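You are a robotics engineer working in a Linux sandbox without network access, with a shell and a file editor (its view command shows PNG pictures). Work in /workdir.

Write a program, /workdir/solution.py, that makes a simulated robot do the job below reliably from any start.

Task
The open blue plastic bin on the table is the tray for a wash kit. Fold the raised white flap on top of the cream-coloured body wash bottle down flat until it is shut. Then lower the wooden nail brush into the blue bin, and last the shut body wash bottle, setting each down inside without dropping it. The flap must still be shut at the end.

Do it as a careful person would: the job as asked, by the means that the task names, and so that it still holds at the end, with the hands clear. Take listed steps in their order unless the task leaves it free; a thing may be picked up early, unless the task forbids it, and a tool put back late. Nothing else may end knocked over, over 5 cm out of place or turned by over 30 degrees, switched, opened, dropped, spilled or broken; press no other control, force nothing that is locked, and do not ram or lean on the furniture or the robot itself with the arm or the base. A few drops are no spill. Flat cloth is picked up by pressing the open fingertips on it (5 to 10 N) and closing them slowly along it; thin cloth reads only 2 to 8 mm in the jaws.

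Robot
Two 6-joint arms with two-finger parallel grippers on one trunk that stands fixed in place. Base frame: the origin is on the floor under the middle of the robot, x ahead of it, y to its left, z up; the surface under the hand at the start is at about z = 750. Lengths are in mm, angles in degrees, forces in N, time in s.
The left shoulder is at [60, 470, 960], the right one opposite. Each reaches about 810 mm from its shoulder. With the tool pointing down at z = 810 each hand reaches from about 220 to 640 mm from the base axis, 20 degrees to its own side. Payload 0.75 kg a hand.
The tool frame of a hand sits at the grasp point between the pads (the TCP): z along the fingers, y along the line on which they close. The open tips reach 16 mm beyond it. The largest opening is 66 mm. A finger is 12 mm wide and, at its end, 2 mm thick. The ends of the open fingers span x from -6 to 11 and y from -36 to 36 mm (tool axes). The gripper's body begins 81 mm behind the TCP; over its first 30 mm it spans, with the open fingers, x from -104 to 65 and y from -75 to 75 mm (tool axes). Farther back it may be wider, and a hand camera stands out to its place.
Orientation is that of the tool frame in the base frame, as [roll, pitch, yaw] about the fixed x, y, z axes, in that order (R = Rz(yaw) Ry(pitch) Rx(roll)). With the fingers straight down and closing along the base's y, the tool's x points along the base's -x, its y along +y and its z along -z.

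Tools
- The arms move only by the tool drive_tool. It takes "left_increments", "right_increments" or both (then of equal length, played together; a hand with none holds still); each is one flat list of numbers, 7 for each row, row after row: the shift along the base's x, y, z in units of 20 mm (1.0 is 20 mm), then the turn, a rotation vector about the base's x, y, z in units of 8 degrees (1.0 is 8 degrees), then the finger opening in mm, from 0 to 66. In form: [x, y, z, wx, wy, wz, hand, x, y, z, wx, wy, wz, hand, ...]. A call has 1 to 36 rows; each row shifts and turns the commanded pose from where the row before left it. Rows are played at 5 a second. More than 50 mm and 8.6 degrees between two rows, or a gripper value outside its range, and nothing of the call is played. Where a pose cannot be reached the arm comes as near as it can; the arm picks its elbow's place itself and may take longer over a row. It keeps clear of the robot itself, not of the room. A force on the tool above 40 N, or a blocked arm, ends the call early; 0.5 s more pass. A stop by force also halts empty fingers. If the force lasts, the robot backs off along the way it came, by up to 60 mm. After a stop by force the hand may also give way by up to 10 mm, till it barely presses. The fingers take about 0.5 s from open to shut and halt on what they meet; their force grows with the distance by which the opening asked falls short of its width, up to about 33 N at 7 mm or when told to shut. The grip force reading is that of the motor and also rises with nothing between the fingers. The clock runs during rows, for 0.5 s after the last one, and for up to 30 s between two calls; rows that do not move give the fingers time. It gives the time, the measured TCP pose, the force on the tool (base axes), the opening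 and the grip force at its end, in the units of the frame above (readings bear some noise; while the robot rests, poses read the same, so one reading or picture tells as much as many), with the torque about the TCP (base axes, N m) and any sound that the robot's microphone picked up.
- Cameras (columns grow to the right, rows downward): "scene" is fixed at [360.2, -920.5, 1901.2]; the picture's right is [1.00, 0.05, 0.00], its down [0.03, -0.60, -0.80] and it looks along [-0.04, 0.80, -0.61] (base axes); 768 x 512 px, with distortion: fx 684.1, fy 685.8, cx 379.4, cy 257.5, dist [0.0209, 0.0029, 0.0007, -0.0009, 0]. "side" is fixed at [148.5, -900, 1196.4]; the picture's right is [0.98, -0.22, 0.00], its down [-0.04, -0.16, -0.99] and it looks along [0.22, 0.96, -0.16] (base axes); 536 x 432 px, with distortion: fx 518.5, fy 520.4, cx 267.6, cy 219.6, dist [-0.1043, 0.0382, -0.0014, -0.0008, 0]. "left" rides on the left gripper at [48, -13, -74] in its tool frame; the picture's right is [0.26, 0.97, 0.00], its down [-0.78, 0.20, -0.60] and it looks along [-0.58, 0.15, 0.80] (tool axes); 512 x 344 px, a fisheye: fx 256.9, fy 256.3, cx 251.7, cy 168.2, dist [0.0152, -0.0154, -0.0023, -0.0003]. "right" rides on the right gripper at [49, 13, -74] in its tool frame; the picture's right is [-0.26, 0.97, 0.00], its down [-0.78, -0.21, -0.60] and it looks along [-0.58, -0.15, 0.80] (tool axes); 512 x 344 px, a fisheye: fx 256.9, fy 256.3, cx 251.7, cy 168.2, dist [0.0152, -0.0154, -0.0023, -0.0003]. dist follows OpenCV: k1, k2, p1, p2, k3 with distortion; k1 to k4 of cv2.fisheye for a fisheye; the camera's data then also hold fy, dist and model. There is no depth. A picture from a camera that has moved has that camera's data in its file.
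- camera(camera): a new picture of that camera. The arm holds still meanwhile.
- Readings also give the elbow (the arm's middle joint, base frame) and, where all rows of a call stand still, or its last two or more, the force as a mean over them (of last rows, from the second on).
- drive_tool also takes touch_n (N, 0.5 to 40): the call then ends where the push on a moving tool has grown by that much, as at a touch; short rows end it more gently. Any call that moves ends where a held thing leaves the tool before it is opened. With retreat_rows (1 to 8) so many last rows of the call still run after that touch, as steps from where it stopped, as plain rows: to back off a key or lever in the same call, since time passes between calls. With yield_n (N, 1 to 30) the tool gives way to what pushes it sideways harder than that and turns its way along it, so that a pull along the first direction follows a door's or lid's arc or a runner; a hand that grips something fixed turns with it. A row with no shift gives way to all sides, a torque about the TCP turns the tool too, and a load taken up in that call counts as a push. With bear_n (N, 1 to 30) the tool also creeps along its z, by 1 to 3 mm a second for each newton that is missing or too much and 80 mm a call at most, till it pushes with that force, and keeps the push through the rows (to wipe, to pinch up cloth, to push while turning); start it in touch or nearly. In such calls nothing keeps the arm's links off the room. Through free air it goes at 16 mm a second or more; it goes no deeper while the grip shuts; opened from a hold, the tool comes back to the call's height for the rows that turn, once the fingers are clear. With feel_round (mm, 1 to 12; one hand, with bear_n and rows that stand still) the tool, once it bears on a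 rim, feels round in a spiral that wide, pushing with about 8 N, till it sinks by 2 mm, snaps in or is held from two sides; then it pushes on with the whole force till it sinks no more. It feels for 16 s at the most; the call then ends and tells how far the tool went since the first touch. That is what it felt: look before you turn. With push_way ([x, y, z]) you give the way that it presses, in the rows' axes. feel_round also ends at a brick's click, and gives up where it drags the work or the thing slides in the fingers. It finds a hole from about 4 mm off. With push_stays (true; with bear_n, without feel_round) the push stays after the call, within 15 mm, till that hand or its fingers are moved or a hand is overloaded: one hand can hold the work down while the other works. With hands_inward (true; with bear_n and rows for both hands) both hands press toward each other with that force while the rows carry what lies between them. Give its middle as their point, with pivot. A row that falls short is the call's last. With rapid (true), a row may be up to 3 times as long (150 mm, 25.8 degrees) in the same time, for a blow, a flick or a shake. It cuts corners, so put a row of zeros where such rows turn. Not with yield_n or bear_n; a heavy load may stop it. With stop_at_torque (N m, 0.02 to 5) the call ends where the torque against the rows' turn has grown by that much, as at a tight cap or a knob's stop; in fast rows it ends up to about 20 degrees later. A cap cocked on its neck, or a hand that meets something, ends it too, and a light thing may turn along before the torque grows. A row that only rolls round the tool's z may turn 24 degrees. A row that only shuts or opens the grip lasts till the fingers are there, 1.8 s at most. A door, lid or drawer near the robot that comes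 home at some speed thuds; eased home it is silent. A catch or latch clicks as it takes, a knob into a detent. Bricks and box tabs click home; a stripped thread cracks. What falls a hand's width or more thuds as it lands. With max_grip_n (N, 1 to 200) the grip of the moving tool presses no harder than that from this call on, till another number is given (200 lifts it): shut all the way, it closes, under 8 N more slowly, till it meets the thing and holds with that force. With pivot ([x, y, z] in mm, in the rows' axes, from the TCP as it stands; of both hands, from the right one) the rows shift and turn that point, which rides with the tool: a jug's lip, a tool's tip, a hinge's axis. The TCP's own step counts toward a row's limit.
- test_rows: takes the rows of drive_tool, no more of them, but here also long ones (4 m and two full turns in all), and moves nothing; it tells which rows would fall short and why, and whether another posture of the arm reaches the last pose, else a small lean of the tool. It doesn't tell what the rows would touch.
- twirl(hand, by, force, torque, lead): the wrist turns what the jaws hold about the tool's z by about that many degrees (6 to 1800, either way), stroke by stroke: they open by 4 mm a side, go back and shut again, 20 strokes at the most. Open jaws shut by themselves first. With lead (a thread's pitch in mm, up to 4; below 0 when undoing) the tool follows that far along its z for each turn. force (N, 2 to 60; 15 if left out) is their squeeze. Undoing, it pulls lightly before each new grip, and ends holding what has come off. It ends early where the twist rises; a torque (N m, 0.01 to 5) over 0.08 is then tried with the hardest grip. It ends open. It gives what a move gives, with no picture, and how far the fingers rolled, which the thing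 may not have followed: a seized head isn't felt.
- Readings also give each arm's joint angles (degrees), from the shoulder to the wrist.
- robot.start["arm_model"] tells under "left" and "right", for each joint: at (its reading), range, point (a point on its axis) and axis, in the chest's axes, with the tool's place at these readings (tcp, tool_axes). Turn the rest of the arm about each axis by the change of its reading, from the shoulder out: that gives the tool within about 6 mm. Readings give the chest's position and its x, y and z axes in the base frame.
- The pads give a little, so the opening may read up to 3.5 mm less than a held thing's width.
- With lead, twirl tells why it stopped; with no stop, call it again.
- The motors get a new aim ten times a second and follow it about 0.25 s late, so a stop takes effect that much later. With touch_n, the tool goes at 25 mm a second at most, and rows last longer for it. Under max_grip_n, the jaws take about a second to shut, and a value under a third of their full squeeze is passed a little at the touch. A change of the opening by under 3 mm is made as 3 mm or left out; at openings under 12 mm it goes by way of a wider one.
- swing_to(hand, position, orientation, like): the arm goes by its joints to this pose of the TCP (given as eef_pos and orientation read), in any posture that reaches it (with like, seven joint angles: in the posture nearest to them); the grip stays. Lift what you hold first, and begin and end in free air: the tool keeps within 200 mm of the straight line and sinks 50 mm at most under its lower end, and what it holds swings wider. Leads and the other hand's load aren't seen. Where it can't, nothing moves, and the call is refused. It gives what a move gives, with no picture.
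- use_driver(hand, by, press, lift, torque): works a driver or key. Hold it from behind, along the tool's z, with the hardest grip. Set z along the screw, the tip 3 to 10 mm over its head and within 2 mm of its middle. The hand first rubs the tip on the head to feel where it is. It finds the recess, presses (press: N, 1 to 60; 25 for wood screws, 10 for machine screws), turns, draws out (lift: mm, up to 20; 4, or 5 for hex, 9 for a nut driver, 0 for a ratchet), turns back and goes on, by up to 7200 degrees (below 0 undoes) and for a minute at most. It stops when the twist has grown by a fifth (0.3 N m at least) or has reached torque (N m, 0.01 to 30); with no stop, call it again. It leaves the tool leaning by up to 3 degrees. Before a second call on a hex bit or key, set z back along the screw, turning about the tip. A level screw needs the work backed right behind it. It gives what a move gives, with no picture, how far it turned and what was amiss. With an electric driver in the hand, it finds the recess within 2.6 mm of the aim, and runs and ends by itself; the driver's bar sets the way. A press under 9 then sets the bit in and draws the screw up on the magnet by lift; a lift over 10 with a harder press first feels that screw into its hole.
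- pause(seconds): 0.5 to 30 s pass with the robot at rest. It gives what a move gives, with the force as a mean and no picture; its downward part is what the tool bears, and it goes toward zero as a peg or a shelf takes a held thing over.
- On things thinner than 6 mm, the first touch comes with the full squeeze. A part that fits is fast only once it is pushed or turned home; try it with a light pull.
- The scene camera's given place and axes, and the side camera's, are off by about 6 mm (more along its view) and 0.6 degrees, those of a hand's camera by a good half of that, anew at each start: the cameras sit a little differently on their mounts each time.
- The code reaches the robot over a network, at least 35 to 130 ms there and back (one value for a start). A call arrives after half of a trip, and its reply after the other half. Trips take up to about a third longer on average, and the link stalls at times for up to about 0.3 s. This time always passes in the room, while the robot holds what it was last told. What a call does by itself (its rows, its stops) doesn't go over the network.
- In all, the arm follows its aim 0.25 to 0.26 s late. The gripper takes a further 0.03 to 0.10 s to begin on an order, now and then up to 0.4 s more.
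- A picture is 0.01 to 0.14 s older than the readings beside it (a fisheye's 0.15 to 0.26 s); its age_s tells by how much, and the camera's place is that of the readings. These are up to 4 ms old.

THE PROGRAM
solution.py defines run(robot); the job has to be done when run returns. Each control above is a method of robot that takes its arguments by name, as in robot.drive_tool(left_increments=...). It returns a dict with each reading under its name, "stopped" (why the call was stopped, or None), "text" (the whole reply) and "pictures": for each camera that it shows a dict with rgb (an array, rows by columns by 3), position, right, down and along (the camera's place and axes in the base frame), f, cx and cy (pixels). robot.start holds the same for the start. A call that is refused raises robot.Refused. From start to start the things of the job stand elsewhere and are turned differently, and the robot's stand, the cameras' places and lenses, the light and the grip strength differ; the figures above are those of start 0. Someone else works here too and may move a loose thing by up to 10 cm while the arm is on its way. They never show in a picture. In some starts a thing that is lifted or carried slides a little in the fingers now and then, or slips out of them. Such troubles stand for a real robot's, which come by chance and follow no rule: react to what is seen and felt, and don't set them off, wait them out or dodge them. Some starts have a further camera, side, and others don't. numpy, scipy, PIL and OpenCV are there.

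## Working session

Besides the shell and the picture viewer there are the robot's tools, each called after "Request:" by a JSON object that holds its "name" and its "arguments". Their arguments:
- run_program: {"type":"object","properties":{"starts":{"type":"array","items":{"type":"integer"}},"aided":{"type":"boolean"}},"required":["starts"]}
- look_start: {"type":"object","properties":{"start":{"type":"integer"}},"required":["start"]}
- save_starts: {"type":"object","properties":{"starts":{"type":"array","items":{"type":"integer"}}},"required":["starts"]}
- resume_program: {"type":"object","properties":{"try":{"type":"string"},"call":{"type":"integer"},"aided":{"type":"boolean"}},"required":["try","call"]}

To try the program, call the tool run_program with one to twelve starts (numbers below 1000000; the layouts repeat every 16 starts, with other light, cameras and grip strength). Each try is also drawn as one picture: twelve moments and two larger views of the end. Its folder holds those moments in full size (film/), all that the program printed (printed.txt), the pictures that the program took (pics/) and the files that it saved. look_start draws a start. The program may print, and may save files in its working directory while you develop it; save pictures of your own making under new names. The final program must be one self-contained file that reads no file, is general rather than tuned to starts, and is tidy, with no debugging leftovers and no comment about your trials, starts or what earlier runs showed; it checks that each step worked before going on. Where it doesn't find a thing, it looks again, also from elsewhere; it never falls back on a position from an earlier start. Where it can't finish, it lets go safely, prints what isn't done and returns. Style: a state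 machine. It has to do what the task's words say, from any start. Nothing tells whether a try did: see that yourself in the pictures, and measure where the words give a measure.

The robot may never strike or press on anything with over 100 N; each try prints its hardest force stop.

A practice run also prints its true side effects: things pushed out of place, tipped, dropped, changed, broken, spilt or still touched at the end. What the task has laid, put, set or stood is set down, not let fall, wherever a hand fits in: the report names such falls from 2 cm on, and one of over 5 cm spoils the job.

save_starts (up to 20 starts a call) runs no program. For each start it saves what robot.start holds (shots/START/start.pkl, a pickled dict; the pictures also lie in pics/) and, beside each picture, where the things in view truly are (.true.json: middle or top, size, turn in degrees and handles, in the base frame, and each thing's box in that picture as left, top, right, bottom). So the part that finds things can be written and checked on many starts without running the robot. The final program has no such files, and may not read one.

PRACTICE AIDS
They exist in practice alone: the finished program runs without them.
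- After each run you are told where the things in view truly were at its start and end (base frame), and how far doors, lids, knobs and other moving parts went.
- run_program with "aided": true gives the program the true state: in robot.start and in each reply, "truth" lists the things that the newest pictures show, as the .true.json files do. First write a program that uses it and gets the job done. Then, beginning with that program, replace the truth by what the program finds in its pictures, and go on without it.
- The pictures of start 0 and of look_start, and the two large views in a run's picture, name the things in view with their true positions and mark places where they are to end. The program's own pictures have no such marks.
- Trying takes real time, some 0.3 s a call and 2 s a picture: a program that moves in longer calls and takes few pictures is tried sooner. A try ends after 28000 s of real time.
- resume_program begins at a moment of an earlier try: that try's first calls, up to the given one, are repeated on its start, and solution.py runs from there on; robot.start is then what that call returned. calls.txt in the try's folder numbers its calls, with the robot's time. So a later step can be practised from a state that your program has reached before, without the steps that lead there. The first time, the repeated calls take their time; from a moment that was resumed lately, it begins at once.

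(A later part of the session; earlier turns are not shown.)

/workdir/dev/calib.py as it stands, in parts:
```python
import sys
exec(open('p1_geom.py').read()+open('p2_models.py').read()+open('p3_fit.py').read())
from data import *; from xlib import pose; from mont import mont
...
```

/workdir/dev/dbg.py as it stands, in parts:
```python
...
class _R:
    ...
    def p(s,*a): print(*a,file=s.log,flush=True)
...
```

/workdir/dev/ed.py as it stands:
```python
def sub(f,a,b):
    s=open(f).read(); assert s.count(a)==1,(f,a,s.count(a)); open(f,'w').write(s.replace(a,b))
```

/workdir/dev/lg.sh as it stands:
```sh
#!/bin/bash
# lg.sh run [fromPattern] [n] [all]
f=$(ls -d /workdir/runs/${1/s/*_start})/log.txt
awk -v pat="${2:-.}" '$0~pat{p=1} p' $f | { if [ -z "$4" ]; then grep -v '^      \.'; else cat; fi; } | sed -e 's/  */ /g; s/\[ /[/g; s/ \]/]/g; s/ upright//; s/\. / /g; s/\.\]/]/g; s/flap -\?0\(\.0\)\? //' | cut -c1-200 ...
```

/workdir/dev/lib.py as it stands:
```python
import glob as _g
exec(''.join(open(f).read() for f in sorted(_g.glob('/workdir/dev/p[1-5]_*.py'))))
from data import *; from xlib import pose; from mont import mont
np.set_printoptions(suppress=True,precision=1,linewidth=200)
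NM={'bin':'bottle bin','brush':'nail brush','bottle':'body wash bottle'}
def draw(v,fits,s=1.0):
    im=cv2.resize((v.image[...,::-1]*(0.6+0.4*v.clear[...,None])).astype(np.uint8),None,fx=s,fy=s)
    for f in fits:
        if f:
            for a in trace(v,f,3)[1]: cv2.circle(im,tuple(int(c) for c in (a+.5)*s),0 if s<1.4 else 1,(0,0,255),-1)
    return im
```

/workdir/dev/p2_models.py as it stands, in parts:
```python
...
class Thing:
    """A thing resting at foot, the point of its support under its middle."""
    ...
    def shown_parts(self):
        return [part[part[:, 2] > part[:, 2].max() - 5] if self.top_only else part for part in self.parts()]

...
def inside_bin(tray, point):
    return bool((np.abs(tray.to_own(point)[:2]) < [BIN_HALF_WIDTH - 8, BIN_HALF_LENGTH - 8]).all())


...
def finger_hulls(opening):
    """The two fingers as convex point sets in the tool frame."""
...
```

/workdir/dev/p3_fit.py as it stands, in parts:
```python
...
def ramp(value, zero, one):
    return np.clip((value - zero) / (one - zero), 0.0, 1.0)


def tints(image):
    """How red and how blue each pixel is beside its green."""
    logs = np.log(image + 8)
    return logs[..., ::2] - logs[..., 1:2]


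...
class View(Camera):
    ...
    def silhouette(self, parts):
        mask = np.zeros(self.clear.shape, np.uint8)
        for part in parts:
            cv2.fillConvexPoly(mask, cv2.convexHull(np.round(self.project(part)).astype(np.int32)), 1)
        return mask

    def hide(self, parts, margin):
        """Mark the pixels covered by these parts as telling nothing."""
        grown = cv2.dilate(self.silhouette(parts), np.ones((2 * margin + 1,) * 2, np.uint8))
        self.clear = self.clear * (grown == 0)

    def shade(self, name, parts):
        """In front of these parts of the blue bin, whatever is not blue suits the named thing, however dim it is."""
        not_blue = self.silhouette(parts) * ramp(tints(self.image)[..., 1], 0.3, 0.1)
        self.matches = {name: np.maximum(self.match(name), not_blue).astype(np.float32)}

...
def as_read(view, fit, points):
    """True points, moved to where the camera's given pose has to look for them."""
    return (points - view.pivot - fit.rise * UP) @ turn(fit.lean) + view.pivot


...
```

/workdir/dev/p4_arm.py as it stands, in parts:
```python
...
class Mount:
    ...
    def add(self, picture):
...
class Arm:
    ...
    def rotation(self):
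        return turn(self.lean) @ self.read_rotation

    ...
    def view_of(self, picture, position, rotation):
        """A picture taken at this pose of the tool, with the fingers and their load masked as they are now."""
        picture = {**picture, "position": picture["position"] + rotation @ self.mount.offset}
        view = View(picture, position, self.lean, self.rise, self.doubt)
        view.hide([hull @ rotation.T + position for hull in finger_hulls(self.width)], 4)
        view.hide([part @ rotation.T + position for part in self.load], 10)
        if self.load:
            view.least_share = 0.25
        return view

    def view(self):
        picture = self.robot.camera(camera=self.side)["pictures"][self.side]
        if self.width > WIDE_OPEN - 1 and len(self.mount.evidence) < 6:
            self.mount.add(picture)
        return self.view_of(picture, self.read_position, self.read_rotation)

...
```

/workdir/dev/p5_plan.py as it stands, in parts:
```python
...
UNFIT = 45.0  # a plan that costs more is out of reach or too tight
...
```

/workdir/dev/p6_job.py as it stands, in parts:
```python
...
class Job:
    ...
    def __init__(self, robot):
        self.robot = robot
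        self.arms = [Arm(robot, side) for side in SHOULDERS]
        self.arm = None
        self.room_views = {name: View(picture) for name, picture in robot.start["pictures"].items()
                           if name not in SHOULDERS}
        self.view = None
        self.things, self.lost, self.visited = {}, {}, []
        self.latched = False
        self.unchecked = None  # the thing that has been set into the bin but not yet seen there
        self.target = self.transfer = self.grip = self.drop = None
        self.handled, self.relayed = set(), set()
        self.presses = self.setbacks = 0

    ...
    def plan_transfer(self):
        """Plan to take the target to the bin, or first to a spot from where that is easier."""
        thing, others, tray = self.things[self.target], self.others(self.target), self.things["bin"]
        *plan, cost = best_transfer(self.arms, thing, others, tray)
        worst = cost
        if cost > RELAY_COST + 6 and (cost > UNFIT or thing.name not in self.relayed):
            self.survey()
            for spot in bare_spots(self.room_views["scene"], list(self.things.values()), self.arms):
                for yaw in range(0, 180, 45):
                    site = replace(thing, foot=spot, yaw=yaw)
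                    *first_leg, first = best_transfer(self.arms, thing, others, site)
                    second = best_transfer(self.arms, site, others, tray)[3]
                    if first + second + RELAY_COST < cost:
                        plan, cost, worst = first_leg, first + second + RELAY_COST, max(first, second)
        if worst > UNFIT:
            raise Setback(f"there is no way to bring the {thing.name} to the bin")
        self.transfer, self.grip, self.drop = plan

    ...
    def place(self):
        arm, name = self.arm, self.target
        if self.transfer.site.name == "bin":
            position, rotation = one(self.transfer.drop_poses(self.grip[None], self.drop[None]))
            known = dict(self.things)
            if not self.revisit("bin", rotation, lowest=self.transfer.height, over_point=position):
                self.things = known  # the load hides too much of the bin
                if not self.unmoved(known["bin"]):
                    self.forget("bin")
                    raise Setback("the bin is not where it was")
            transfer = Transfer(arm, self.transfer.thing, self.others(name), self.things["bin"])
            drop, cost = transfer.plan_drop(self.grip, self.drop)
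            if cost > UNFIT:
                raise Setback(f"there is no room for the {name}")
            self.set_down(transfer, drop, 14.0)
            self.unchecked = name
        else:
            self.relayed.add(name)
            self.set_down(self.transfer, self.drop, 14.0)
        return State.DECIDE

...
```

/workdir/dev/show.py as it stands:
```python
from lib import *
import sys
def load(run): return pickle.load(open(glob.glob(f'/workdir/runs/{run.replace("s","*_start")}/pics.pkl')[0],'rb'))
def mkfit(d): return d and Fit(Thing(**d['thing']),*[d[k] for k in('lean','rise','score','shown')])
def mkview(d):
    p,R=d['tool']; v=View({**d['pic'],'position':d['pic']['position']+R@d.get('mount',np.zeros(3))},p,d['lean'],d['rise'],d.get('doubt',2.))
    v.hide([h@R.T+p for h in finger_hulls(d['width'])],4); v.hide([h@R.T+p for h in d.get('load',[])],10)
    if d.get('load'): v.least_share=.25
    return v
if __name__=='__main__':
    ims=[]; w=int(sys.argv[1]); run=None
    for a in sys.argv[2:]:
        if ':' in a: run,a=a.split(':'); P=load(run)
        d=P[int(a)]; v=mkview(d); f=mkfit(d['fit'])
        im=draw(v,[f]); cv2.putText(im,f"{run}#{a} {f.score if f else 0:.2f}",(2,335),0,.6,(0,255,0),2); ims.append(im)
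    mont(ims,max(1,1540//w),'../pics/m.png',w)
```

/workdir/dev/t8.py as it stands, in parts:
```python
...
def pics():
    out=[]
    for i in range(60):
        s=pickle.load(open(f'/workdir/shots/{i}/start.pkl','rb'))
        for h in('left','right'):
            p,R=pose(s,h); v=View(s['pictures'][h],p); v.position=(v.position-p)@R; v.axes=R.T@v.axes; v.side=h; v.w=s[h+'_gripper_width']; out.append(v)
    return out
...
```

```bash
cd /workdir/dev; python3 chk.py 019; ./lg.sh 019s66 'PICK bottle' 60; ./lg.sh 019s50 'PICK brush' 40
```

```text
== 019_start18 END 339.5 172 real 469
   SET_DOWN !! moved nail brush [380.0, -101.0, 770.0] -> [374.0, -106.0, 767.0] yaw -48.0 -47.0 tilt 0
   held brush: dist 25..[24,25] tilt max 15.0 last 14.0
   held brush: dist 27..[26,28] tilt max 7.0 last 0.0
   held bottle: dist 81..[80,81] tilt max 3.0 last 1.0 ax max 2.8 last 0.8
   held bottle: dist 86..[85,86] tilt max 8.0 last 0.0 ax max 8.7 last 0.0
== 019_start28 END 228.0 122 real 332
   SET_DOWN !! moved nail brush [585.0, -3.0, 776.0] -> [590.0, -5.0, 771.0] yaw -113.0 -109.0 tilt 0
   held brush: dist 25..[14,25] tilt max 46.0 last 27.0
   held bottle: dist 83..[77,83] tilt max 10.0 last 1.0 ax max 10.1 last 0.6
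   low: PIC#16 bottle 0.44
== 019_start34 END 312.1 162 real 444
   PICK !! moved nail brush [503.0, -44.0, 767.0] -> [462.0, -24.0, 767.0] yaw -96.0 -96.0 tilt 0
   PICK !! moved nail brush [462.0, -24.0, 767.0] -> [454.0, -20.0, 767.0] yaw -96.0 -96.0 tilt 0
   PICK !! moved nail brush [454.0, -20.0, 767.0] -> [443.0, -15.0, 767.0] yaw -96.0 -96.0 tilt 0
   PICK  ** SETBACK Setback('the brush is not as it was')
   SET_DOWN !! moved nail brush [573.0, 136.0, 776.0] -> [576.0, 131.0, 771.0] yaw 3.0 6.0 tilt 0
   held brush: dist 26..[25,27] tilt max 28.0 last 25.0
   held bottle: dist 80..[79,80] tilt max 4.0 last 0.0 ax max 4.3 last 0.0
   held bottle: dist 88..[86,88] tilt max 10.0 last 0.0 ax max 10.2 last 0.0
== 019_start50 END 453.4 219 real 583
   SET_DOWN !! moved nail brush [379.0, -102.0, 770.0] -> [374.0, -106.0, 767.0] yaw -47.0 -47.0 tilt 0
   held brush: dist 27..[25,27] tilt max 16.0 last 12.0
   PICK !! moved nail brush [374.0, -106.0, 767.0] -> [403.0, -159.0, 767.0] yaw -47.0 -46.0 tilt 0
   PICK  ** SETBACK Setback('the brush is not as it was')
   PICK  ** SETBACK Setback("the brush is out of this arm's reach")
   SET_DOWN !! moved nail brush [403.0, -62.0, 770.0] -> [403.0, -69.0, 767.0] yaw 177.0 177.0 tilt 0
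   held brush: dist 14..[14,15] tilt max 18.0 last 15.0
   SET_DOWN !! moved nail brush [574.0, 147.0, 776.0] -> [574.0, 152.0, 771.0] yaw -179.0 -175.0 tilt 0
   held brush: dist 21..[20,22] tilt max 11.0 last 9.0
   held bottle: dist 80..[79,80] tilt max 4.0 last 0.0 ax max 3.9 last 0.6
   held bottle: dist 88..[87,88] tilt max 6.0 last 1.0 ax max 5.7 last 0.6
   low: PIC#30 bottle 0.53, PIC#31 bottle 0.53
== 019_start66 END 523.5 245 real 681
   SET_DOWN !! moved nail brush [381.0, -102.0, 770.0] -> [377.0, -107.0, 767.0] yaw -47.0 -47.0 tilt 0
   held brush: dist 28..[26,28] tilt max 16.0 last 15.0
   held brush: dist 24..[23,25] tilt max 9.0 last 2.0
   held bottle: dist 81..[80,82] tilt max 3.0 last 0.0 ax max 3.3 last 0.6
   PICK  ** SETBACK Setback('the bottle is not where it was')
   PICK  ** SETBACK Setback('the bottle is not where it was')
   PICK  ** SETBACK Setback('the bottle is not where it was')
   PICK  ** SETBACK Setback('the bottle is not where it was')
   PICK  ** SETBACK Setback('the bottle is not where it was')
   PICK  ** SETBACK Setback('the bottle does not show from close by')
   held bottle: dist 83..[82,83] tilt max 3.0 last 0.0 ax max 3.2 last 0.6
   low: PIC#12 brush 0.52, PIC#14 brush 0.54, PLA#15 bin 0.54, PIC#21 bottle 0.39, PIC#22 bottle 0.43, PIC#23 bottle 0.35, PIC#25 bottle 0.41, PIC#26 bottle 0.44, PIC#27 bottle 0.36, PIC#29 bottle 0.40, PIC#30 bottle 0.36, PIC#31 bottle 0.42, PIC#33 bottle 0.45, PIC#34 bottle 0.36, PIC#35 bottle 0.43, PIC#37 bottle 0.43, PIC#38 bottle 0.41, PIC#39 bottle 0.41, PIC#41 bottle 0.47, PIC#42 bottle 0.35, PIC#43 bottle 0.32, PIC#45 bottle 0.45, PIC#46 bottle 0.39, PIC#47 bottle 0.35, PLA#48 bin 0.45
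== 019_start76 END 253.8 128 real 368
   PICK !! moved nail brush [553.0, -304.0, 767.0] -> [570.0, -251.0, 767.0] yaw 163.0 162.0 tilt 0
   PICK  ** SETBACK Setback('the brush is not as it was')
   SET_DOWN !! moved nail brush [574.0, 4.0, 776.0] -> [581.0, 3.0, 771.0] yaw -97.0 -92.0 tilt 0
   held brush: dist 32..[21,32] tilt max 33.0 last 32.0
   held bottle: dist 83..[78,83] tilt max 9.0 last 0.0 ax max 8.8 last 0.6
PICK bottle call 113 t 215
 transfer right bottle [400 -80 750] 45 [-79.9 0 0 0] [0 0 0 0 0] cost [0] [4.9]
 see#18 bottle z1015 s1.00 sh1.00 [316.4 -217.6 750] yaw 172 lean [-1.2 -0.4 0] rise -1.1 err [-3.6 2.4] 2.9
 see#19 bottle z985 s1.00 sh1.00 [316.5 -218.4 750] yaw 172 lean [-1.2 -0.2 0] rise -0.7 err [-3.5 1.6] 2.9
 see#20 bottle z919 s0.92 sh1.00 [317.2 -218.2 750] yaw -9 lean [-1.1 -0.2 0] rise 0.2 err [-2.8 1.8] 2.3
PLACE bottle call 126 t 255
SET_DOWN bottle call 126 t 255
PICK bottle call 141 t 276
 transfer left bin [571.7 159 750] -19 [260.1 32.4 0 0] [24.5 46.4 90.6 0 0] cost [1.2] [0.1]
 see#21 bottle z1003 s0.39 sh1.00 [394.8 -78.4 750] yaw 41 lean [3.6 -0.3 -2.4] rise 1.9 err [-5.2 2.6] 0.2
 see#22 bottle z1019 s0.43 sh1.00 [392.4 -79.5 750] yaw 46 lean [2.9 -0.6 -2.4] rise 1.9 err [-7.6 1.5] 4.6
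 see#23 bottle z1026 s0.35 sh1.00 [400.1 -75.7 750] yaw 36 lean [4.9 -1.8 -2.4] rise 3.4 err [0.1 5.3] -5.1
 ** SETBACK Setback('the bottle is not where it was')
RECOVER bottle call 149 t 296
SEARCH bottle call 149 t 296
 see#24 bottle z1012 s0.71 sh1.00 [390.6 -77.2 750] yaw 44 lean [-1.6 -0.3 0] rise 0.2 err [-9.4 3.8] 3.4
PICK bottle call 152 t 305
 transfer left bin [571.7 159 750] -19 [260.7 30.3 0 0] [20.6 46.5 90.1 0 0] cost [1.1] [0.1]
 see#25 bottle z1006 s0.41 sh1.00 [396.5 -79.9 750] yaw 42 lean [3.2 -0.3 -2.4] rise 4.5 err [-3.5 1.1] 1.2
 see#26 bottle z1021 s0.44 sh1.00 [392.6 -80.9 750] yaw 43 flap 3 lean [2.1 -0.7 -2.4] rise 3.0 err [-7.4 0.1] 1.8
 see#27 bottle z1023 s0.36 sh1.00 [398.7 -73.5 750] yaw 37 lean [5.2 -1.5 -2.4] rise 2.2 err [-1.3 7.5] -3.7
 ** SETBACK Setback('the bottle is not where it was')
RECOVER bottle call 160 t 325
SEARCH bottle call 160 t 325
 see#28 bottle z1019 s0.65 sh1.00 [388.7 -75.5 750] yaw 44 lean [-1.5 -0 0] rise -0.5 err [-11.3 5.5] 3.1
PICK bottle call 163 t 334
 transfer left bin [571.7 159 750] -19 [261.3 29.7 0 0] [18.3 46.6 90 0 0] cost [1] [0.1]
 see#29 bottle z1003 s0.40 sh1.00 [394 -77.6 750] yaw 41 lean [3.7 -0.2 -2.4] rise 1.9 err [-6 3.4] 0.4
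 see#30 bottle z1024 s0.36 sh1.00 [391.8 -81.5 750] yaw 41 lean [1.8 -2.5 -2.4] rise 0.6 err [-8.2 -0.5] -0.4
 see#31 bottle z1055 s0.42 sh1.00 [394.5 -68.1 750] yaw 69 flap 5 lean [5.2 -2.6 -2.4] rise 2.8 err [-5.5 12.9] 27.8
 ** SETBACK Setback('the bottle is not where it was')
RECOVER bottle call 171 t 354
SEARCH bottle call 171 t 354
 see#32 bottle z1013 s0.71 sh1.00 [389.6 -76.5 750] yaw 45 lean [-1.7 -0.2 0] rise -0.8 err [-10.4 4.5] 4.2
PICK bottle call 174 t 364
 transfer left bin [571.7 159 750] -19 [260.2 30 0 0] [21.5 46.5 90.4 0 0] cost [1] [0.1]
 see#33 bottle z1001 s0.45 sh1.00 [392 -73.9 750] yaw 41 flap 2 lean [4.7 0.2 -2.4] rise 2.7 err [-8 7.1] -0.2
 see#34 bottle z1026 s0.36 sh1.00 [392.3 -81.1 750] yaw 42 lean [1.9 -2.4 -2.4] rise 0.7 err [-7.7 -0.1] 0.9
 see#35 bottle z1032 s0.43 sh0.87 [391.6 -72.6 750] yaw 38 lean [4.4 -0.3 -2.4] rise 0.2 err [-8.4 8.4] -3.3
 ** SETBACK Setback('the bottle is not where it was')
RECOVER bottle call 182 t 384
SEARCH bottle call 182 t 384
 see#36 bottle z1022 s0.67 sh1.00 [390.9 -77.5 750] yaw 45 lean [-1.7 -0.2 0] rise -0.3 err [-9.1 3.5] 3.8
PICK bottle call 185 t 393
 transfer left bin [571.7 159 750] -19 [260.5 30.6 0 0] [23.7 46.5 90.5 0 0] cost [1.1] [0.1]
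 see#37 bottle z1002 s0.43 sh1.00 [394.2 -77.3 750] yaw 41 lean [3.8 -0.2 -2.4] rise 1.7 err [-5.8 3.7] 0.5
 see#38 bottle z1019 s0.41 sh1.00 [389.2 -79.3 750] yaw 41 lean [2.3 -2 -2.4] rise 0.2 err [-10.8 1.7] -0.4
 see#39 bottle z1035 s0.41 sh0.99 [397.8 -77.8 750] yaw 43 flap 3 lean [4.2 -1.9 -2.4] rise 4.1 err [-2.2 3.2] 2.1
 ** SETBACK Setback('the bottle is not where it was')
RECOVER bottle call 193 t 414
SEARCH bottle call 193 t 414
 see#40 bottle z1027 s0.73 sh1.00 [388.9 -76.4 750] yaw 46 lean [-1.6 -0.2 0] rise -0.6 err [-11.1 4.6] 4.7
PICK bottle call 196 t 423
 transfer left bin [571.7 159 750] -19 [259.7 29.9 0 0] [21.1 46.6 90.3 0 0] cost [1] [0.1]
 see#41 bottle z1001 s0.47 sh1.00 [394.2 -76.7 750] yaw -139 lean [4 -0 -2.4] rise 3.5 err [-5.8 4.3] 0.0
 see#42 bottle z975 s0.35 sh0.67 [396.2 -75.3 750] yaw 23 flap 3 lean [4 -0 -2.4] rise 1.4 err [-3.8 5.7] -17.7
 see#43 bottle z918 s0.32 sh0.73 [401.3 -79.3 750] yaw 8 lean [4.2 -0.1 -2.4] rise -2.7 err [1.3 1.7] -33.3
 ** SETBACK Setback('the bottle does not show from close by')
RECOVER bottle call 206 t 445
SEARCH bottle call 207 t 450
PICK brush call 44 t 83
 transfer right brush [380 -100 750] 135 [264.3 -10 22.5 7.8] [0 0 0 -7.5 -0.3] cost [2.3] [0.5]
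 see#8 brush z1005 s0.98 sh1.00 [502.7 -40.9 750] yaw 87 lean [-0.7 -0.3 0] rise -0.4 err [-0.3 3.1] 2.6
 see#9 brush z849 s0.86 sh1.00 [503.5 -42.9 750] yaw 86 lean [-0.6 -0.5 0] rise -1.5 err [0.5 1.1] 2.4
 see#10 brush z781 s0.88 sh0.74 [502.8 -42.7 750] yaw 86 lean [-0.9 -0.6 0] rise -1.9 err [-0.2 1.3] 2.2
 !! moved nail brush [503.0, -44.0, 767.0] -> [507.0, -43.0, 767.0] yaw -96.0 -95.0 tilt 1
PLACE brush call 59 t 132
SET_DOWN brush call 59 t 132
 !! moved nail brush [379.0, -102.0, 770.0] -> [374.0, -106.0, 767.0] yaw -47.0 -47.0 tilt 0
PICK brush call 74 t 156
 transfer left bin [570.8 155.8 750] -19 [121.5 27.6 21.3 -9.1] [11.4 -19.1 180 -8.6 -6.9] cost [8.7] [7.4]
 see#11 brush z1002 s0.95 sh1.00 [371.7 -114.9 750] yaw 133 lean [0.7 -1.5 -2.1] rise 2.2 err [-2.3 -8.9] 0.1
 !! moved nail brush [374.0, -106.0, 767.0] -> [403.0, -159.0, 767.0] yaw -47.0 -46.0 tilt 0
 see#12 brush z826 s0.62 sh1.00 [411.1 -164 750] yaw 135 lean [2.1 -2.3 -2.1] rise -0.7 err [8.1 -5] 0.8
 ** SETBACK Setback('the brush is not as it was')
RECOVER brush call 81 t 174
PICK brush call 82 t 178
 transfer left bin [570.8 155.8 750] -19 [257.3 40.7 -1.5 -15.5] [12 53.9 208.4 15.1 -14.9] cost [20] [20]
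 see#13 brush z1024 s0.93 sh1.00 [404.6 -168.6 750] yaw 134 lean [0.1 -2.8 -2.1] rise -1.4 err [1.6 -9.6] -0.1
 ** SETBACK Setback("the brush is out of this arm's reach")
RECOVER brush call 84 t 182
PICK brush call 84 t 182
 transfer right brush [400 -60 750] 0 [174.8 -10 26 -12.5] [0 0 0 -0.3 0.1] cost [5.4] [0.3]
 see#14 brush z1009 s0.98 sh0.82 [400 -150.4 750] yaw 137 lean [-0.6 -0.6 0] rise -1.2 err [-3 8.6] 3.2
 see#15 brush z844 s0.97 sh0.89 [402.4 -160.1 750] yaw 137 lean [-0.9 -0.4 0] rise -1.1 err [-0.6 -1.1] 2.8
 see#16 brush z843 s0.91 sh1.00 [401.6 -160.1 750] yaw 137 lean [-0.8 -0.5 0] rise -1.1 err [-1.4 -1.1] 2.7
 see#17 brush z782 s1.00 sh1.00 [402.1 -160.3 750] yaw 136 lean [-0.9 -0.8 0] rise -0.2 err [-0.9 -1.3] 2.3
 !! moved nail brush [403.0, -159.0, 767.0] -> [400.0, -161.0, 767.0] yaw -46.0 -47.0 tilt 0
PLACE brush call 104 t 234
SET_DOWN brush call 104 t 234
 !! moved nail brush [403.0, -62.0, 770.0] -> [403.0, -69.0, 767.0] yaw 177.0 177.0 tilt 0
PICK brush call 121 t 264
 transfer left bin [570.8 155.8 750] -19 [31 18.3 16.1 -14.7] [9.7 -16.4 22.8 -12.2 -4.7] cost [5.9] [7.6]
 see#18 brush z1007 s0.77 sh1.00 [396.4 -86.5 750] yaw -3 lean [-1.5 -0.8 -2.1] rise -1.0 err [-6.6 -17.5] 0.3
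 see#19 brush z1013 s0.96 sh1.00 [393.8 -90.5 750] yaw -3 lean [-2.4 -0.2 -2.1] rise -1.0 err [-9.2 -21.5] 0.1
 see#20 brush z833 s0.72 sh1.00 [400.1 -69.2 750] yaw 177 lean [-0.2 -2.3 -2.1] rise -1.2 err [-2.9 -0.2] 0.0
 see#21 brush z831 s0.90 sh1.00 [402.1 -68.2 750] yaw -3 lean [1.1 -3 -2.1] rise -4.2 err [-0.9 0.8] -0.1
 see#22 brush z780 s0.90 sh0.71 [401.5 -66.9 750] yaw -3 lean [2.2 -2.5 -2.1] rise -3.3 err [-1.5 2.1] 0.3
 !! moved nail brush [403.0, -69.0, 767.0] -> [403.0, -72.0, 767.0] yaw 177.0 176.0 tilt 0
PLACE brush call 136 t 294
```

```bash
cd /workdir/dev; python3 show.py 512 019s66:21 22 23 24 42 43 47 48 31
```

```text
(no output)
```

View /workdir/pics/m.png

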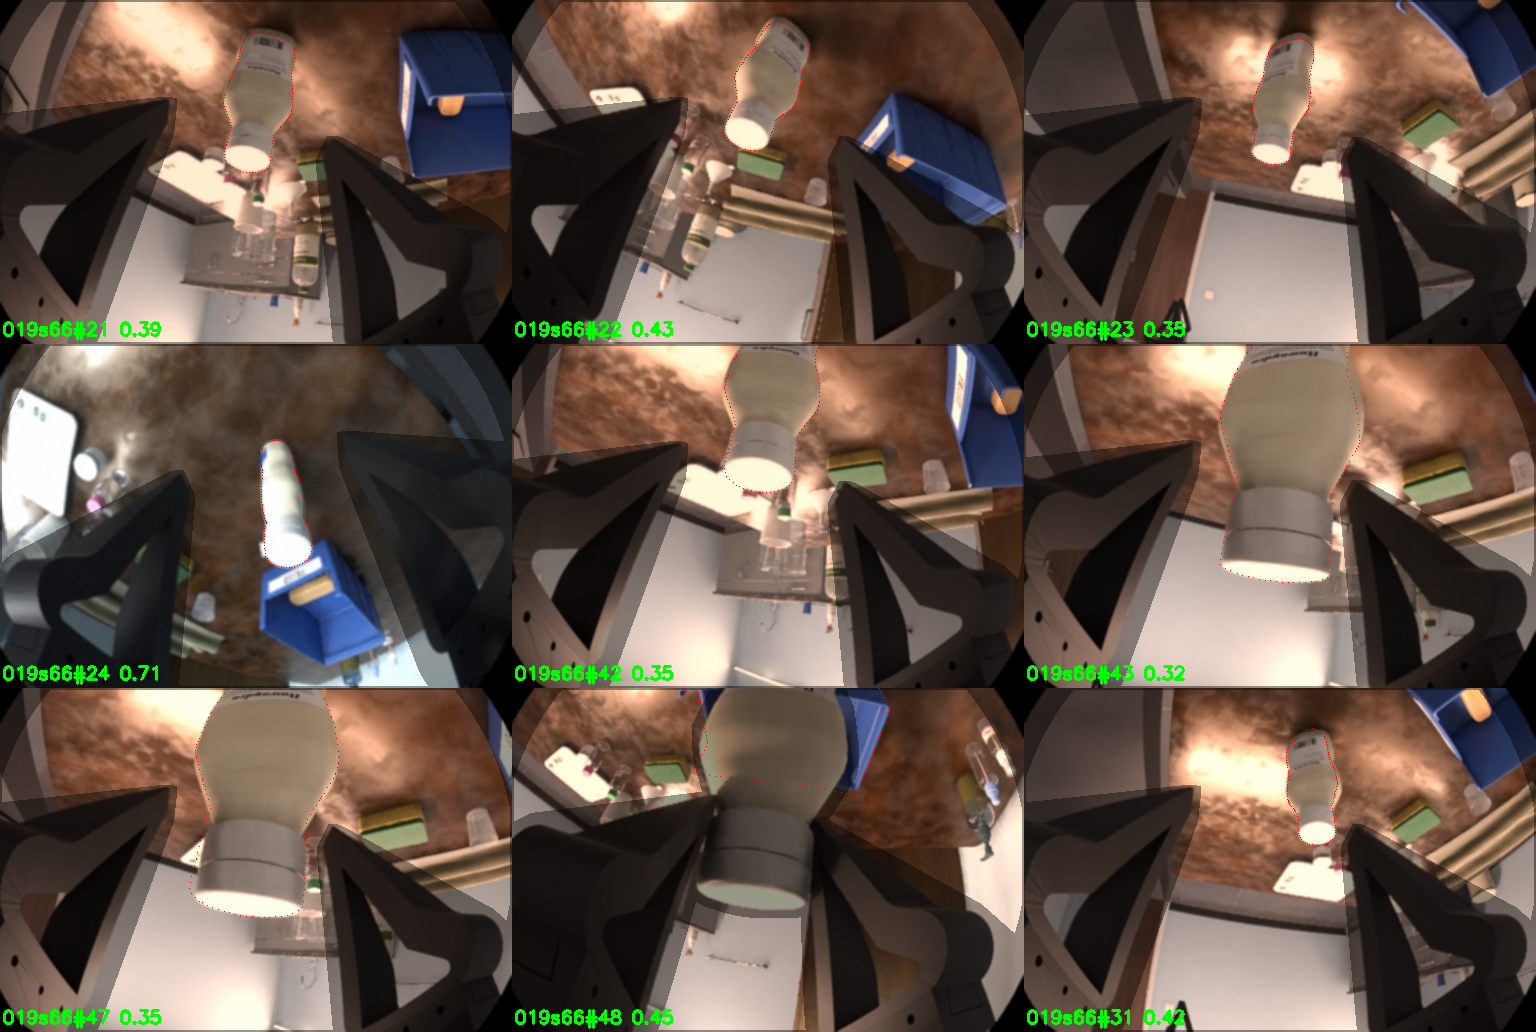

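```bash
cd /workdir/dev; cat > t15.py <<'E'
from show import *
from multiprocessing import Pool
def work(p):
    out=[]
    for i,d in enumerate(pickle.load(open(p,'rb'))):
        f=mkfit(d['fit']); T=d['truth'].get(NM[d['name']])
        if not f or not T or d['held']: continue
        v=mkview(d); err=np.linalg.norm(f.thing.foot[:2]-T['centre'][:2])
        inbin=d['name']!='bin' and 'bin' in d['things'] and inside_bin(Thing(**d['things']['bin']),f.thing.foot)
        if inbin or err>15 or f.thing.rest!='upright': continue
        P,R=d['tool']; k=np.ones((5,5),np.uint8)
        fing=cv2.erode(v.silhouette([h@R.T+P for h in finger_hulls(d['width'])]),np.ones((15,15),np.uint8))>0
        rows,cols=np.indices(fing.shape); disc=np.hypot(cols-v.centre[0],rows-v.centre[1])<v.focal[0]
        im=v.image; ok=(im.max(-1)<245)
        lr=np.log(im+1); lr=lr[...,::2]-lr[...,1:2]; tn=tints(im)
        fm=fing&disc&ok&(im[...,1]>15)
        parts=f.thing.shown_parts()
        if d['name']=='bottle': parts=parts[4:-2]
        ins=(cv2.erode(v.silhouette([as_read(v,f,q) for q in parts]),k)*v.clear>0)&ok
        if ins.sum()<50: continue
        al=(v.clear>0)&ok&(im[...,1]>15)
        br=al&(im[...,1]>np.percentile(im[al][:,1],85))
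        out.append(dict(run=p[8:19],i=i,side=d['side'],name=d['name'],thing=np.median(tn[ins],0),light=np.median(im[ins][:,1]),fing=np.median(lr[fm],0),fl=np.median(im[fm][:,1]),all=np.median(tn[al],0),bright=np.median(tn[br],0)))
    return out
if __name__=='__main__':
    np.set_printoptions(precision=2,suppress=True,linewidth=200)
    with Pool(8) as P: R=sum(P.map(work,sorted(glob.glob('../runs/01[1-9]_*/pics.pkl')+glob.glob('../runs/0[2-9]?_*/pics.pkl'))),[])
    pickle.dump(R,open('t15.pkl','wb'))
    for n in NM:
        t=[r for r in R if r['name']==n]; Y=np.array([r['thing'] for r in t])
        print(n,len(t),'mean',Y.mean(0),'sd',Y.std(0),'min',Y.min(0),'max',Y.max(0))
        for ref in('fing','all','bright'):
            for mode in('same','cam'):
                X=np.array([r[ref] if mode=='same' else np.median([q[ref] for q in R if q['run']==r['run'] and q['side']==r['side']],0) for r in t])
                s=''
                for c in(0,1):
                    a,b=np.polyfit(X[:,c],Y[:,c],1); e=Y[:,c]-a*X[:,c]-b; s+=f' | slope {a:.2f} xmean {X[:,c].mean():.3f} sd {e.std():.3f} range {e.min():.2f} {e.max():.2f}'
                print('  ',ref,mode,s)
E
time python3 t15.py
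```

```text
bin 149 mean [-0.41  0.56] sd [0.07 0.05] min [-0.55  0.44] max [-0.15  0.68]
   fing same  | slope 0.76 xmean -0.109 sd 0.047 range -0.14 0.11 | slope 0.63 xmean 0.043 sd 0.040 range -0.08 0.14
   fing cam  | slope 0.74 xmean -0.093 sd 0.048 range -0.11 0.13 | slope 0.62 xmean 0.038 sd 0.040 range -0.08 0.14
   all same  | slope 0.30 xmean -0.014 sd 0.061 range -0.18 0.21 | slope 0.19 xmean -0.032 sd 0.047 range -0.10 0.12
   all cam  | slope 0.35 xmean 0.055 sd 0.058 range -0.16 0.22 | slope 0.16 xmean -0.096 sd 0.049 range -0.10 0.14
   bright same  | slope 0.69 xmean -0.099 sd 0.055 range -0.20 0.14 | slope 0.56 xmean 0.036 sd 0.045 range -0.09 0.14
   bright cam  | slope 0.43 xmean -0.021 sd 0.059 range -0.15 0.22 | slope 0.21 xmean -0.026 sd 0.048 range -0.11 0.13
brush 302 mean [ 0.17 -0.31] sd [0.04 0.05] min [ 0.03 -0.42] max [ 0.39 -0.21]
   fing same  | slope 0.47 xmean -0.057 sd 0.028 range -0.13 0.08 | slope 0.65 xmean 0.016 sd 0.027 range -0.06 0.08
   fing cam  | slope 0.67 xmean -0.095 sd 0.026 range -0.15 0.05 | slope 0.78 xmean 0.038 sd 0.027 range -0.05 0.09
   all same  | slope 0.59 xmean 0.143 sd 0.028 range -0.15 0.11 | slope 0.77 xmean -0.172 sd 0.025 range -0.08 0.10
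   all cam  | slope 0.24 xmean 0.063 sd 0.038 range -0.15 0.19 | slope 0.28 xmean -0.105 sd 0.041 range -0.10 0.11
   bright same  | slope 0.15 xmean 0.053 sd 0.040 range -0.14 0.22 | slope 0.14 xmean -0.133 sd 0.042 range -0.12 0.11
   bright cam  | slope 0.30 xmean -0.021 sd 0.038 range -0.14 0.19 | slope 0.34 xmean -0.034 sd 0.041 range -0.11 0.11
bottle 550 mean [-0.04 -0.06] sd [0.06 0.05] min [-0.19 -0.2 ] max [0.16 0.08]
   fing same  | slope 0.68 xmean -0.087 sd 0.031 range -0.07 0.11 | slope 0.76 xmean 0.036 sd 0.031 range -0.08 0.09
   fing cam  | slope 0.71 xmean -0.087 sd 0.032 range -0.09 0.11 | slope 0.78 xmean 0.036 sd 0.030 range -0.07 0.08
   all same  | slope 0.32 xmean 0.059 sd 0.052 range -0.11 0.16 | slope 0.21 xmean -0.092 sd 0.050 range -0.13 0.14
   all cam  | slope 0.36 xmean 0.076 sd 0.052 range -0.10 0.15 | slope 0.27 xmean -0.111 sd 0.049 range -0.12 0.13
   bright same  | slope 0.38 xmean -0.015 sd 0.054 range -0.10 0.16 | slope 0.24 xmean -0.032 sd 0.051 range -0.14 0.13
   bright cam  | slope 0.51 xmean -0.011 sd 0.052 range -0.08 0.14 | slope 0.32 xmean -0.039 sd 0.050 range -0.14 0.12
real	0m21.677s
user	0m37.165s
sys	0m3.025s
```

```bash
cd /workdir/dev; sed -i 's/fm=fing&disc&ok&(im\[...,1\]>15)/fm=fing\&(np.hypot(cols-v.centre[0],rows-v.centre[1])<1.02*v.focal[0]); lr=tn/' t15.py; python3 t15.py | grep -v 'all \|bright'; python3 t13.py
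```

```text
bin 149 mean [-0.41  0.56] sd [0.07 0.05] min [-0.55  0.44] max [-0.15  0.68]
   fing same  | slope 0.91 xmean -0.092 sd 0.047 range -0.13 0.11 | slope 0.75 xmean 0.037 sd 0.040 range -0.08 0.14
   fing cam  | slope 0.89 xmean -0.078 sd 0.048 range -0.11 0.13 | slope 0.74 xmean 0.033 sd 0.040 range -0.08 0.14
brush 302 mean [ 0.17 -0.31] sd [0.04 0.05] min [ 0.03 -0.42] max [ 0.39 -0.21]
   fing same  | slope 0.59 xmean -0.049 sd 0.027 range -0.13 0.07 | slope 0.79 xmean 0.016 sd 0.027 range -0.06 0.08
   fing cam  | slope 0.82 xmean -0.080 sd 0.025 range -0.15 0.05 | slope 0.93 xmean 0.033 sd 0.027 range -0.05 0.09
bottle 550 mean [-0.04 -0.06] sd [0.06 0.05] min [-0.19 -0.2 ] max [0.16 0.08]
   fing same  | slope 0.82 xmean -0.072 sd 0.030 range -0.06 0.10 | slope 0.90 xmean 0.031 sd 0.031 range -0.08 0.09
   fing cam  | slope 0.84 xmean -0.073 sd 0.032 range -0.09 0.11 | slope 0.94 xmean 0.031 sd 0.030 range -0.07 0.08
bin 158 true [0.36 0.4  0.46 0.56 0.62] moved [0.08 1.54 1.83] false [0.5]
    019_start66 49 s0.36 sh0.66 [38. 44. 71.] m0.50
    012_start17 1 s0.38 sh0.94 [27. 44. 81.] m0.94
    017_start35 18 s0.42 sh0.95 [21. 32. 53.] m0.65
    018_start57 1 s0.42 sh0.72 [35. 52. 94.] m0.94
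    019_start66 16 s0.43 sh0.72 [38. 47. 86.] m0.72
    011_start0/ 1 s0.45 sh0.92 [34. 49. 92.] m0.89
brush 324 true [0.18 0.39 0.53 0.67 0.77] moved [0.01 2.3  8.81] false [0.85 0.27 0.1  0.1  0.09]
    012_start19 10 s0.18 sh0.37 [206. 170. 128.] m0.90
    019_start66 12 s0.35 sh1.00 [255. 197. 137.] m0.80
    019_start66 14 s0.37 sh0.61 [255. 180. 121.] m0.53
    012_start31 5 s0.38 sh1.00 [254. 225. 163.] m0.92
    019_start66 13 s0.40 sh1.00 [255. 201. 141.] m0.85
    012_start30 2 s0.41 sh1.00 [222. 185. 136.] m0.92
bottle 536 true [0.15 0.19 0.35 0.58 0.68] moved [ 0.03  2.8  10.89] false [0.47 0.45 0.45 0.43 0.42]
    019_start66 43 s0.15 sh0.73 [141. 120. 101.] m0.47
    019_start66 23 s0.17 sh1.00 [140. 120. 105.] m0.40
    019_start66 47 s0.18 sh0.72 [144. 123. 103.] m0.49
    019_start66 42 s0.18 sh0.68 [141. 121. 104.] m0.48
    019_start66 27 s0.19 sh1.00 [141. 120. 105.] m0.42
    019_start66 34 s0.19 sh1.00 [133. 114.  99.] m0.38
brightest brush [(254.0, 254.0, 219.0), (254.0, 254.0, 218.0), (254.0, 254.0, 217.0), (254.0, 254.0, 216.0), (254.0, 254.0, 216.0), (254.0, 254.0, 210.0)]
```

```bash
cd /workdir/dev; python3 - <<'E'
from ed import sub
sub('p3_fit.py','''    def hide(self, parts, margin):''','''    def balance(self, parts):
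        """Take the camera's colour cast from these dark grey parts."""
        inside = cv2.erode(self.silhouette(parts), np.ones((15, 15), np.uint8)) * self.clear > 0
        self.cast = 0.85 * (np.median(tints(self.image)[inside], 0) - [-0.07, 0.03])

    def hide(self, parts, margin):''')
sub('p4_arm.py','''        view.hide([hull @ rotation.T + position for hull in finger_hulls(self.width)], 4)
''','''        fingers = [hull @ rotation.T + position for hull in finger_hulls(self.width)]
        view.balance(fingers)
        view.hide(fingers, 4)
''')
sub('p3_fit.py','''ramp(tints(self.image)[..., 1], 0.3, 0.1)''','''ramp(tints(self.image)[..., 1] - self.cast[1], 0.3, 0.1)''')
sub('show.py','''    v.hide([h@R.T+p for h in finger_hulls''','''    v.balance([h@R.T+p for h in finger_hulls(d['width'])])
    v.hide([h@R.T+p for h in finger_hulls''')
E
cat lib.py | head -20; python3 t13.py
```

```text
import glob as _g
exec(''.join(open(f).read() for f in sorted(_g.glob('/workdir/dev/p[1-5]_*.py'))))
from data import *; from xlib import pose; from mont import mont
np.set_printoptions(suppress=True,precision=1,linewidth=200)
NM={'bin':'bottle bin','brush':'nail brush','bottle':'body wash bottle'}
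def draw(v,fits,s=1.0):
    im=cv2.resize((v.image[...,::-1]*(0.6+0.4*v.clear[...,None])).astype(np.uint8),None,fx=s,fy=s)
    for f in fits:
        if f:
            for a in trace(v,f,3)[1]: cv2.circle(im,tuple(int(c) for c in (a+.5)*s),0 if s<1.4 else 1,(0,0,255),-1)
    return im
bin 158 true [0.39 0.44 0.47 0.55 0.62] moved [0.09 1.59 1.82] false [0.5]
    012_start17 1 s0.39 sh0.94 [27. 44. 81.] m0.94
    017_start35 18 s0.43 sh0.95 [21. 32. 53.] m0.67
    018_start57 1 s0.45 sh0.72 [35. 52. 94.] m0.95
    011_start0/ 1 s0.46 sh0.92 [34. 49. 92.] m0.90
    012_start30 1 s0.46 sh0.86 [19. 30. 62.] m0.91
    017_start47 20 s0.46 sh0.97 [27. 41. 72.] m0.72
brush 324 true [0.17 0.43 0.54 0.68 0.77] moved [0.01 2.47 9.09] false [0.82 0.24 0.19 0.15 0.13]
    012_start19 10 s0.17 sh0.37 [206. 170. 128.] m0.88
    012_start31 5 s0.38 sh1.00 [254. 225. 163.] m0.91
    012_start30 2 s0.41 sh1.00 [222. 185. 136.] m0.91
    012_start31 3 s0.42 sh1.00 [231. 185. 130.] m0.92
    019_start66 14 s0.44 sh0.62 [255. 180. 121.] m0.83
    019_start66 13 s0.45 sh1.00 [255. 201. 141.] m0.81
bottle 536 true [0.31 0.36 0.43 0.62 0.71] moved [ 0.07  4.5  11.23] false [0.47 0.44 0.42 0.4  0.39]
    018_start34 23 s0.31 sh0.66 [88. 99. 97.] m0.73
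    018_start18 26 s0.34 sh0.59 [ 97. 106. 101.] m0.71
    018_start50 23 s0.34 sh0.59 [118. 134. 131.] m0.69
    019_start66 43 s0.34 sh0.73 [141. 120. 101.] m0.81
    018_start18 25 s0.36 sh0.66 [ 97. 105.  96.] m0.83
    019_start66 25 s0.36 sh1.00 [134. 115. 100.] m0.82
brightest brush [(254.0, 254.0, 219.0), (254.0, 254.0, 218.0), (254.0, 254.0, 217.0), (254.0, 254.0, 216.0), (254.0, 254.0, 216.0), (254.0, 254.0, 210.0)]
```

```bash
cd /workdir/dev; python3 - <<'E'
from ed import sub
f='p6_job.py'
sub(f,'''        self.handled, self.relayed = set(), set()''','''        self.handled, self.relayed = set(), []''')
sub(f,'''(cost > UNFIT or thing.name not in self.relayed)''','''(cost > UNFIT or self.relayed.count(thing.name) < 2)''')
sub(f,'''self.relayed.add(name)''','''self.relayed.append(name)''')
E
cat t1.py; cat data.py; ls ../shots | sort -n | tr '\n' ' '; nproc
```

```text
from lib import *
import time,sys
from multiprocessing import Pool
def one(a):
    n,p,T,s=a; v=View(p); o=[]
    for name in NM:
        t0=time.time(); m=Thing(name,np.array([0,0,750.]),flap=110 if name=='bottle' else 0)
        f=(find(v,[m],[450,0],700) or [None])[0]; t=T[NM[name]]
        o.append((n,name,*( [*(f.thing.foot[:2]-t['centre'][:2]),wrap(f.thing.yaw-t['yaw'],360 if name=='bin' else 180),f.score,f.shown,f.thing.flap] if f else [999,999,0,0,0,0]),time.time()-t0))
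    return o
if __name__=='__main__':
    cv2.setNumThreads(1)
    R=[x for o in Pool(2).map(one,list(fixed())) for x in o]
    bad=[]
    for name in NM:
        A=np.array([r[2:] for r in R if r[1]==name]); ok=(np.hypot(A[:,0],A[:,1])<45)&(abs(A[:,2])<20)
        print(name,ok.sum(),len(A),'sd',A[ok,:3].std(0),'max',abs(A[ok,:3]).max(0),'score*100',np.percentile(A[ok,3],[0,5,20,50,100])*100,'t',A[:,-1].mean())
        for r,k in zip([r for r in R if r[1]==name],ok):
            if not k: print('   ',r[0],np.array(r[2:5]),round(r[5],2),round(r[6],2),round(r[7])); bad.append(r[:2])
import pickle,json,glob,os
def fixed(ids=None):
    for i in ids or sorted(int(d) for d in os.listdir('/workdir/shots')):
        s=pickle.load(open(f'/workdir/shots/{i}/start.pkl','rb'))
        for cam in('scene','side'):
            if cam in s['pictures']:
                T={t['name']:t for t in json.load(open(f'/workdir/shots/{i}/pics/000_{cam}.true.json'))['things']}
                yield f'{i}{cam}',s['pictures'][cam],T,s
def hand(pat='006*'):
    for f in sorted(glob.glob(f'/workdir/runs/{pat}/log.pkl')):
        D=pickle.load(open(f,'rb'))
        for k,(h,nm,r) in enumerate(D['pics']):
            if h in('left','right'):
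                import numpy as np
                cp=r['pictures'][h]['position']; 
                def dd(L):
                    from xlib import pose
                    p,R=pose(L[2],h); return np.linalg.norm(R.T@(cp-p)-[48,-13 if h=='left' else 13,-74])
                r={**min(D['log'][h],key=dd)[2],**r}
                yield f.split('/')[-2][9:]+h[0]+str(k),r['pictures'][h],{t['name']:t for t in r['truth']},r,h,nm
0 1 2 3 4 5 6 7 8 9 10 11 12 13 14 15 16 17 18 19 20 21 22 23 24 25 26 27 28 29 30 31 32 33 34 35 36 37 38 39 40 41 42 43 44 45 46 47 48 49 50 51 52 53 54 55 56 57 58 59 2
```

Request:
{"name": "save_starts", "arguments": {"starts": [1000,1001,1002,1003,1004,1005,1006,1007,1008,1009,1010,1011,1012,1013,1014,1015,1016,1017,1018,1019]}}

```text
shots/1000: start.pkl, pics/000_scene.true.json, pics/000_right.true.json, pics/000_left.true.json, pics/000_side.true.json
shots/1001: start.pkl, pics/000_scene.true.json, pics/000_right.true.json, pics/000_left.true.json, pics/000_side.true.json
shots/1002: start.pkl, pics/000_scene.true.json, pics/000_right.true.json, pics/000_left.true.json, pics/000_side.true.json
shots/1003: start.pkl, pics/000_scene.true.json, pics/000_right.true.json, pics/000_left.true.json, pics/000_side.true.json
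shots/1004: start.pkl, pics/000_scene.true.json, pics/000_right.true.json, pics/000_left.true.json, pics/000_side.true.json
shots/1005: start.pkl, pics/000_scene.true.json, pics/000_right.true.json, pics/000_left.true.json, pics/000_side.true.json
shots/1006: start.pkl, pics/000_scene.true.json, pics/000_right.true.json, pics/000_left.true.json, pics/000_side.true.json
shots/1007: start.pkl, pics/000_scene.true.json, pics/000_right.true.json, pics/000_left.true.json, pics/000_side.true.json
shots/1008: start.pkl, pics/000_scene.true.json, pics/000_right.true.json, pics/000_left.true.json, pics/000_side.true.json
shots/1009: start.pkl, pics/000_scene.true.json, pics/000_right.true.json, pics/000_left.true.json, pics/000_side.true.json
shots/1010: start.pkl, pics/000_scene.true.json, pics/000_right.true.json, pics/000_left.true.json, pics/000_side.true.json
shots/1011: start.pkl, pics/000_scene.true.json, pics/000_right.true.json, pics/000_left.true.json, pics/000_side.true.json
shots/1012: start.pkl, pics/000_scene.true.json, pics/000_right.true.json, pics/000_left.true.json, pics/000_side.true.json
shots/1013: start.pkl, pics/000_scene.true.json, pics/000_right.true.json, pics/000_left.true.json, pics/000_side.true.json
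shots/1014: start.pkl, pics/000_scene.true.json, pics/000_right.true.json, pics/000_left.true.json, pics/000_side.true.json
shots/1015: start.pkl, pics/000_scene.true.json, pics/000_right.true.json, pics/000_left.true.json, pics/000_side.true.json
shots/1016: start.pkl, pics/000_scene.true.json, pics/000_right.true.json, pics/000_left.true.json, pics/000_side.true.json
shots/1017: start.pkl, pics/000_scene.true.json, pics/000_right.true.json, pics/000_left.true.json, pics/000_side.true.json
shots/1018: start.pkl, pics/000_scene.true.json, pics/000_right.true.json, pics/000_left.true.json, pics/000_side.true.json
shots/1019: start.pkl, pics/000_scene.true.json, pics/000_right.true.json, pics/000_left.true.json, pics/000_side.true.json
```

Request:
{"name": "save_starts", "arguments": {"starts": [1020,1021,1022,1023,1024,1025,1026,1027,1028,1029,1030,1031,1032,1033,1034,1035,1036,1037,1038,1039]}}

```text
shots/1020: start.pkl, pics/000_scene.true.json, pics/000_right.true.json, pics/000_left.true.json, pics/000_side.true.json
shots/1021: start.pkl, pics/000_scene.true.json, pics/000_right.true.json, pics/000_left.true.json, pics/000_side.true.json
shots/1022: start.pkl, pics/000_scene.true.json, pics/000_right.true.json, pics/000_left.true.json, pics/000_side.true.json
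shots/1023: start.pkl, pics/000_scene.true.json, pics/000_right.true.json, pics/000_left.true.json, pics/000_side.true.json
shots/1024: start.pkl, pics/000_scene.true.json, pics/000_right.true.json, pics/000_left.true.json, pics/000_side.true.json
shots/1025: start.pkl, pics/000_scene.true.json, pics/000_right.true.json, pics/000_left.true.json, pics/000_side.true.json
shots/1026: start.pkl, pics/000_scene.true.json, pics/000_right.true.json, pics/000_left.true.json, pics/000_side.true.json
shots/1027: start.pkl, pics/000_scene.true.json, pics/000_right.true.json, pics/000_left.true.json, pics/000_side.true.json
shots/1028: start.pkl, pics/000_scene.true.json, pics/000_right.true.json, pics/000_left.true.json, pics/000_side.true.json
shots/1029: start.pkl, pics/000_scene.true.json, pics/000_right.true.json, pics/000_left.true.json, pics/000_side.true.json
shots/1030: start.pkl, pics/000_scene.true.json, pics/000_right.true.json, pics/000_left.true.json, pics/000_side.true.json
shots/1031: start.pkl, pics/000_scene.true.json, pics/000_right.true.json, pics/000_left.true.json, pics/000_side.true.json
shots/1032: start.pkl, pics/000_scene.true.json, pics/000_right.true.json, pics/000_left.true.json, pics/000_side.true.json
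shots/1033: start.pkl, pics/000_scene.true.json, pics/000_right.true.json, pics/000_left.true.json, pics/000_side.true.json
shots/1034: start.pkl, pics/000_scene.true.json, pics/000_right.true.json, pics/000_left.true.json, pics/000_side.true.json
shots/1035: start.pkl, pics/000_scene.true.json, pics/000_right.true.json, pics/000_left.true.json, pics/000_side.true.json
shots/1036: start.pkl, pics/000_scene.true.json, pics/000_right.true.json, pics/000_left.true.json, pics/000_side.true.json
shots/1037: start.pkl, pics/000_scene.true.json, pics/000_right.true.json, pics/000_left.true.json, pics/000_side.true.json
shots/1038: start.pkl, pics/000_scene.true.json, pics/000_right.true.json, pics/000_left.true.json, pics/000_side.true.json
shots/1039: start.pkl, pics/000_scene.true.json, pics/000_right.true.json, pics/000_left.true.json, pics/000_side.true.json
```

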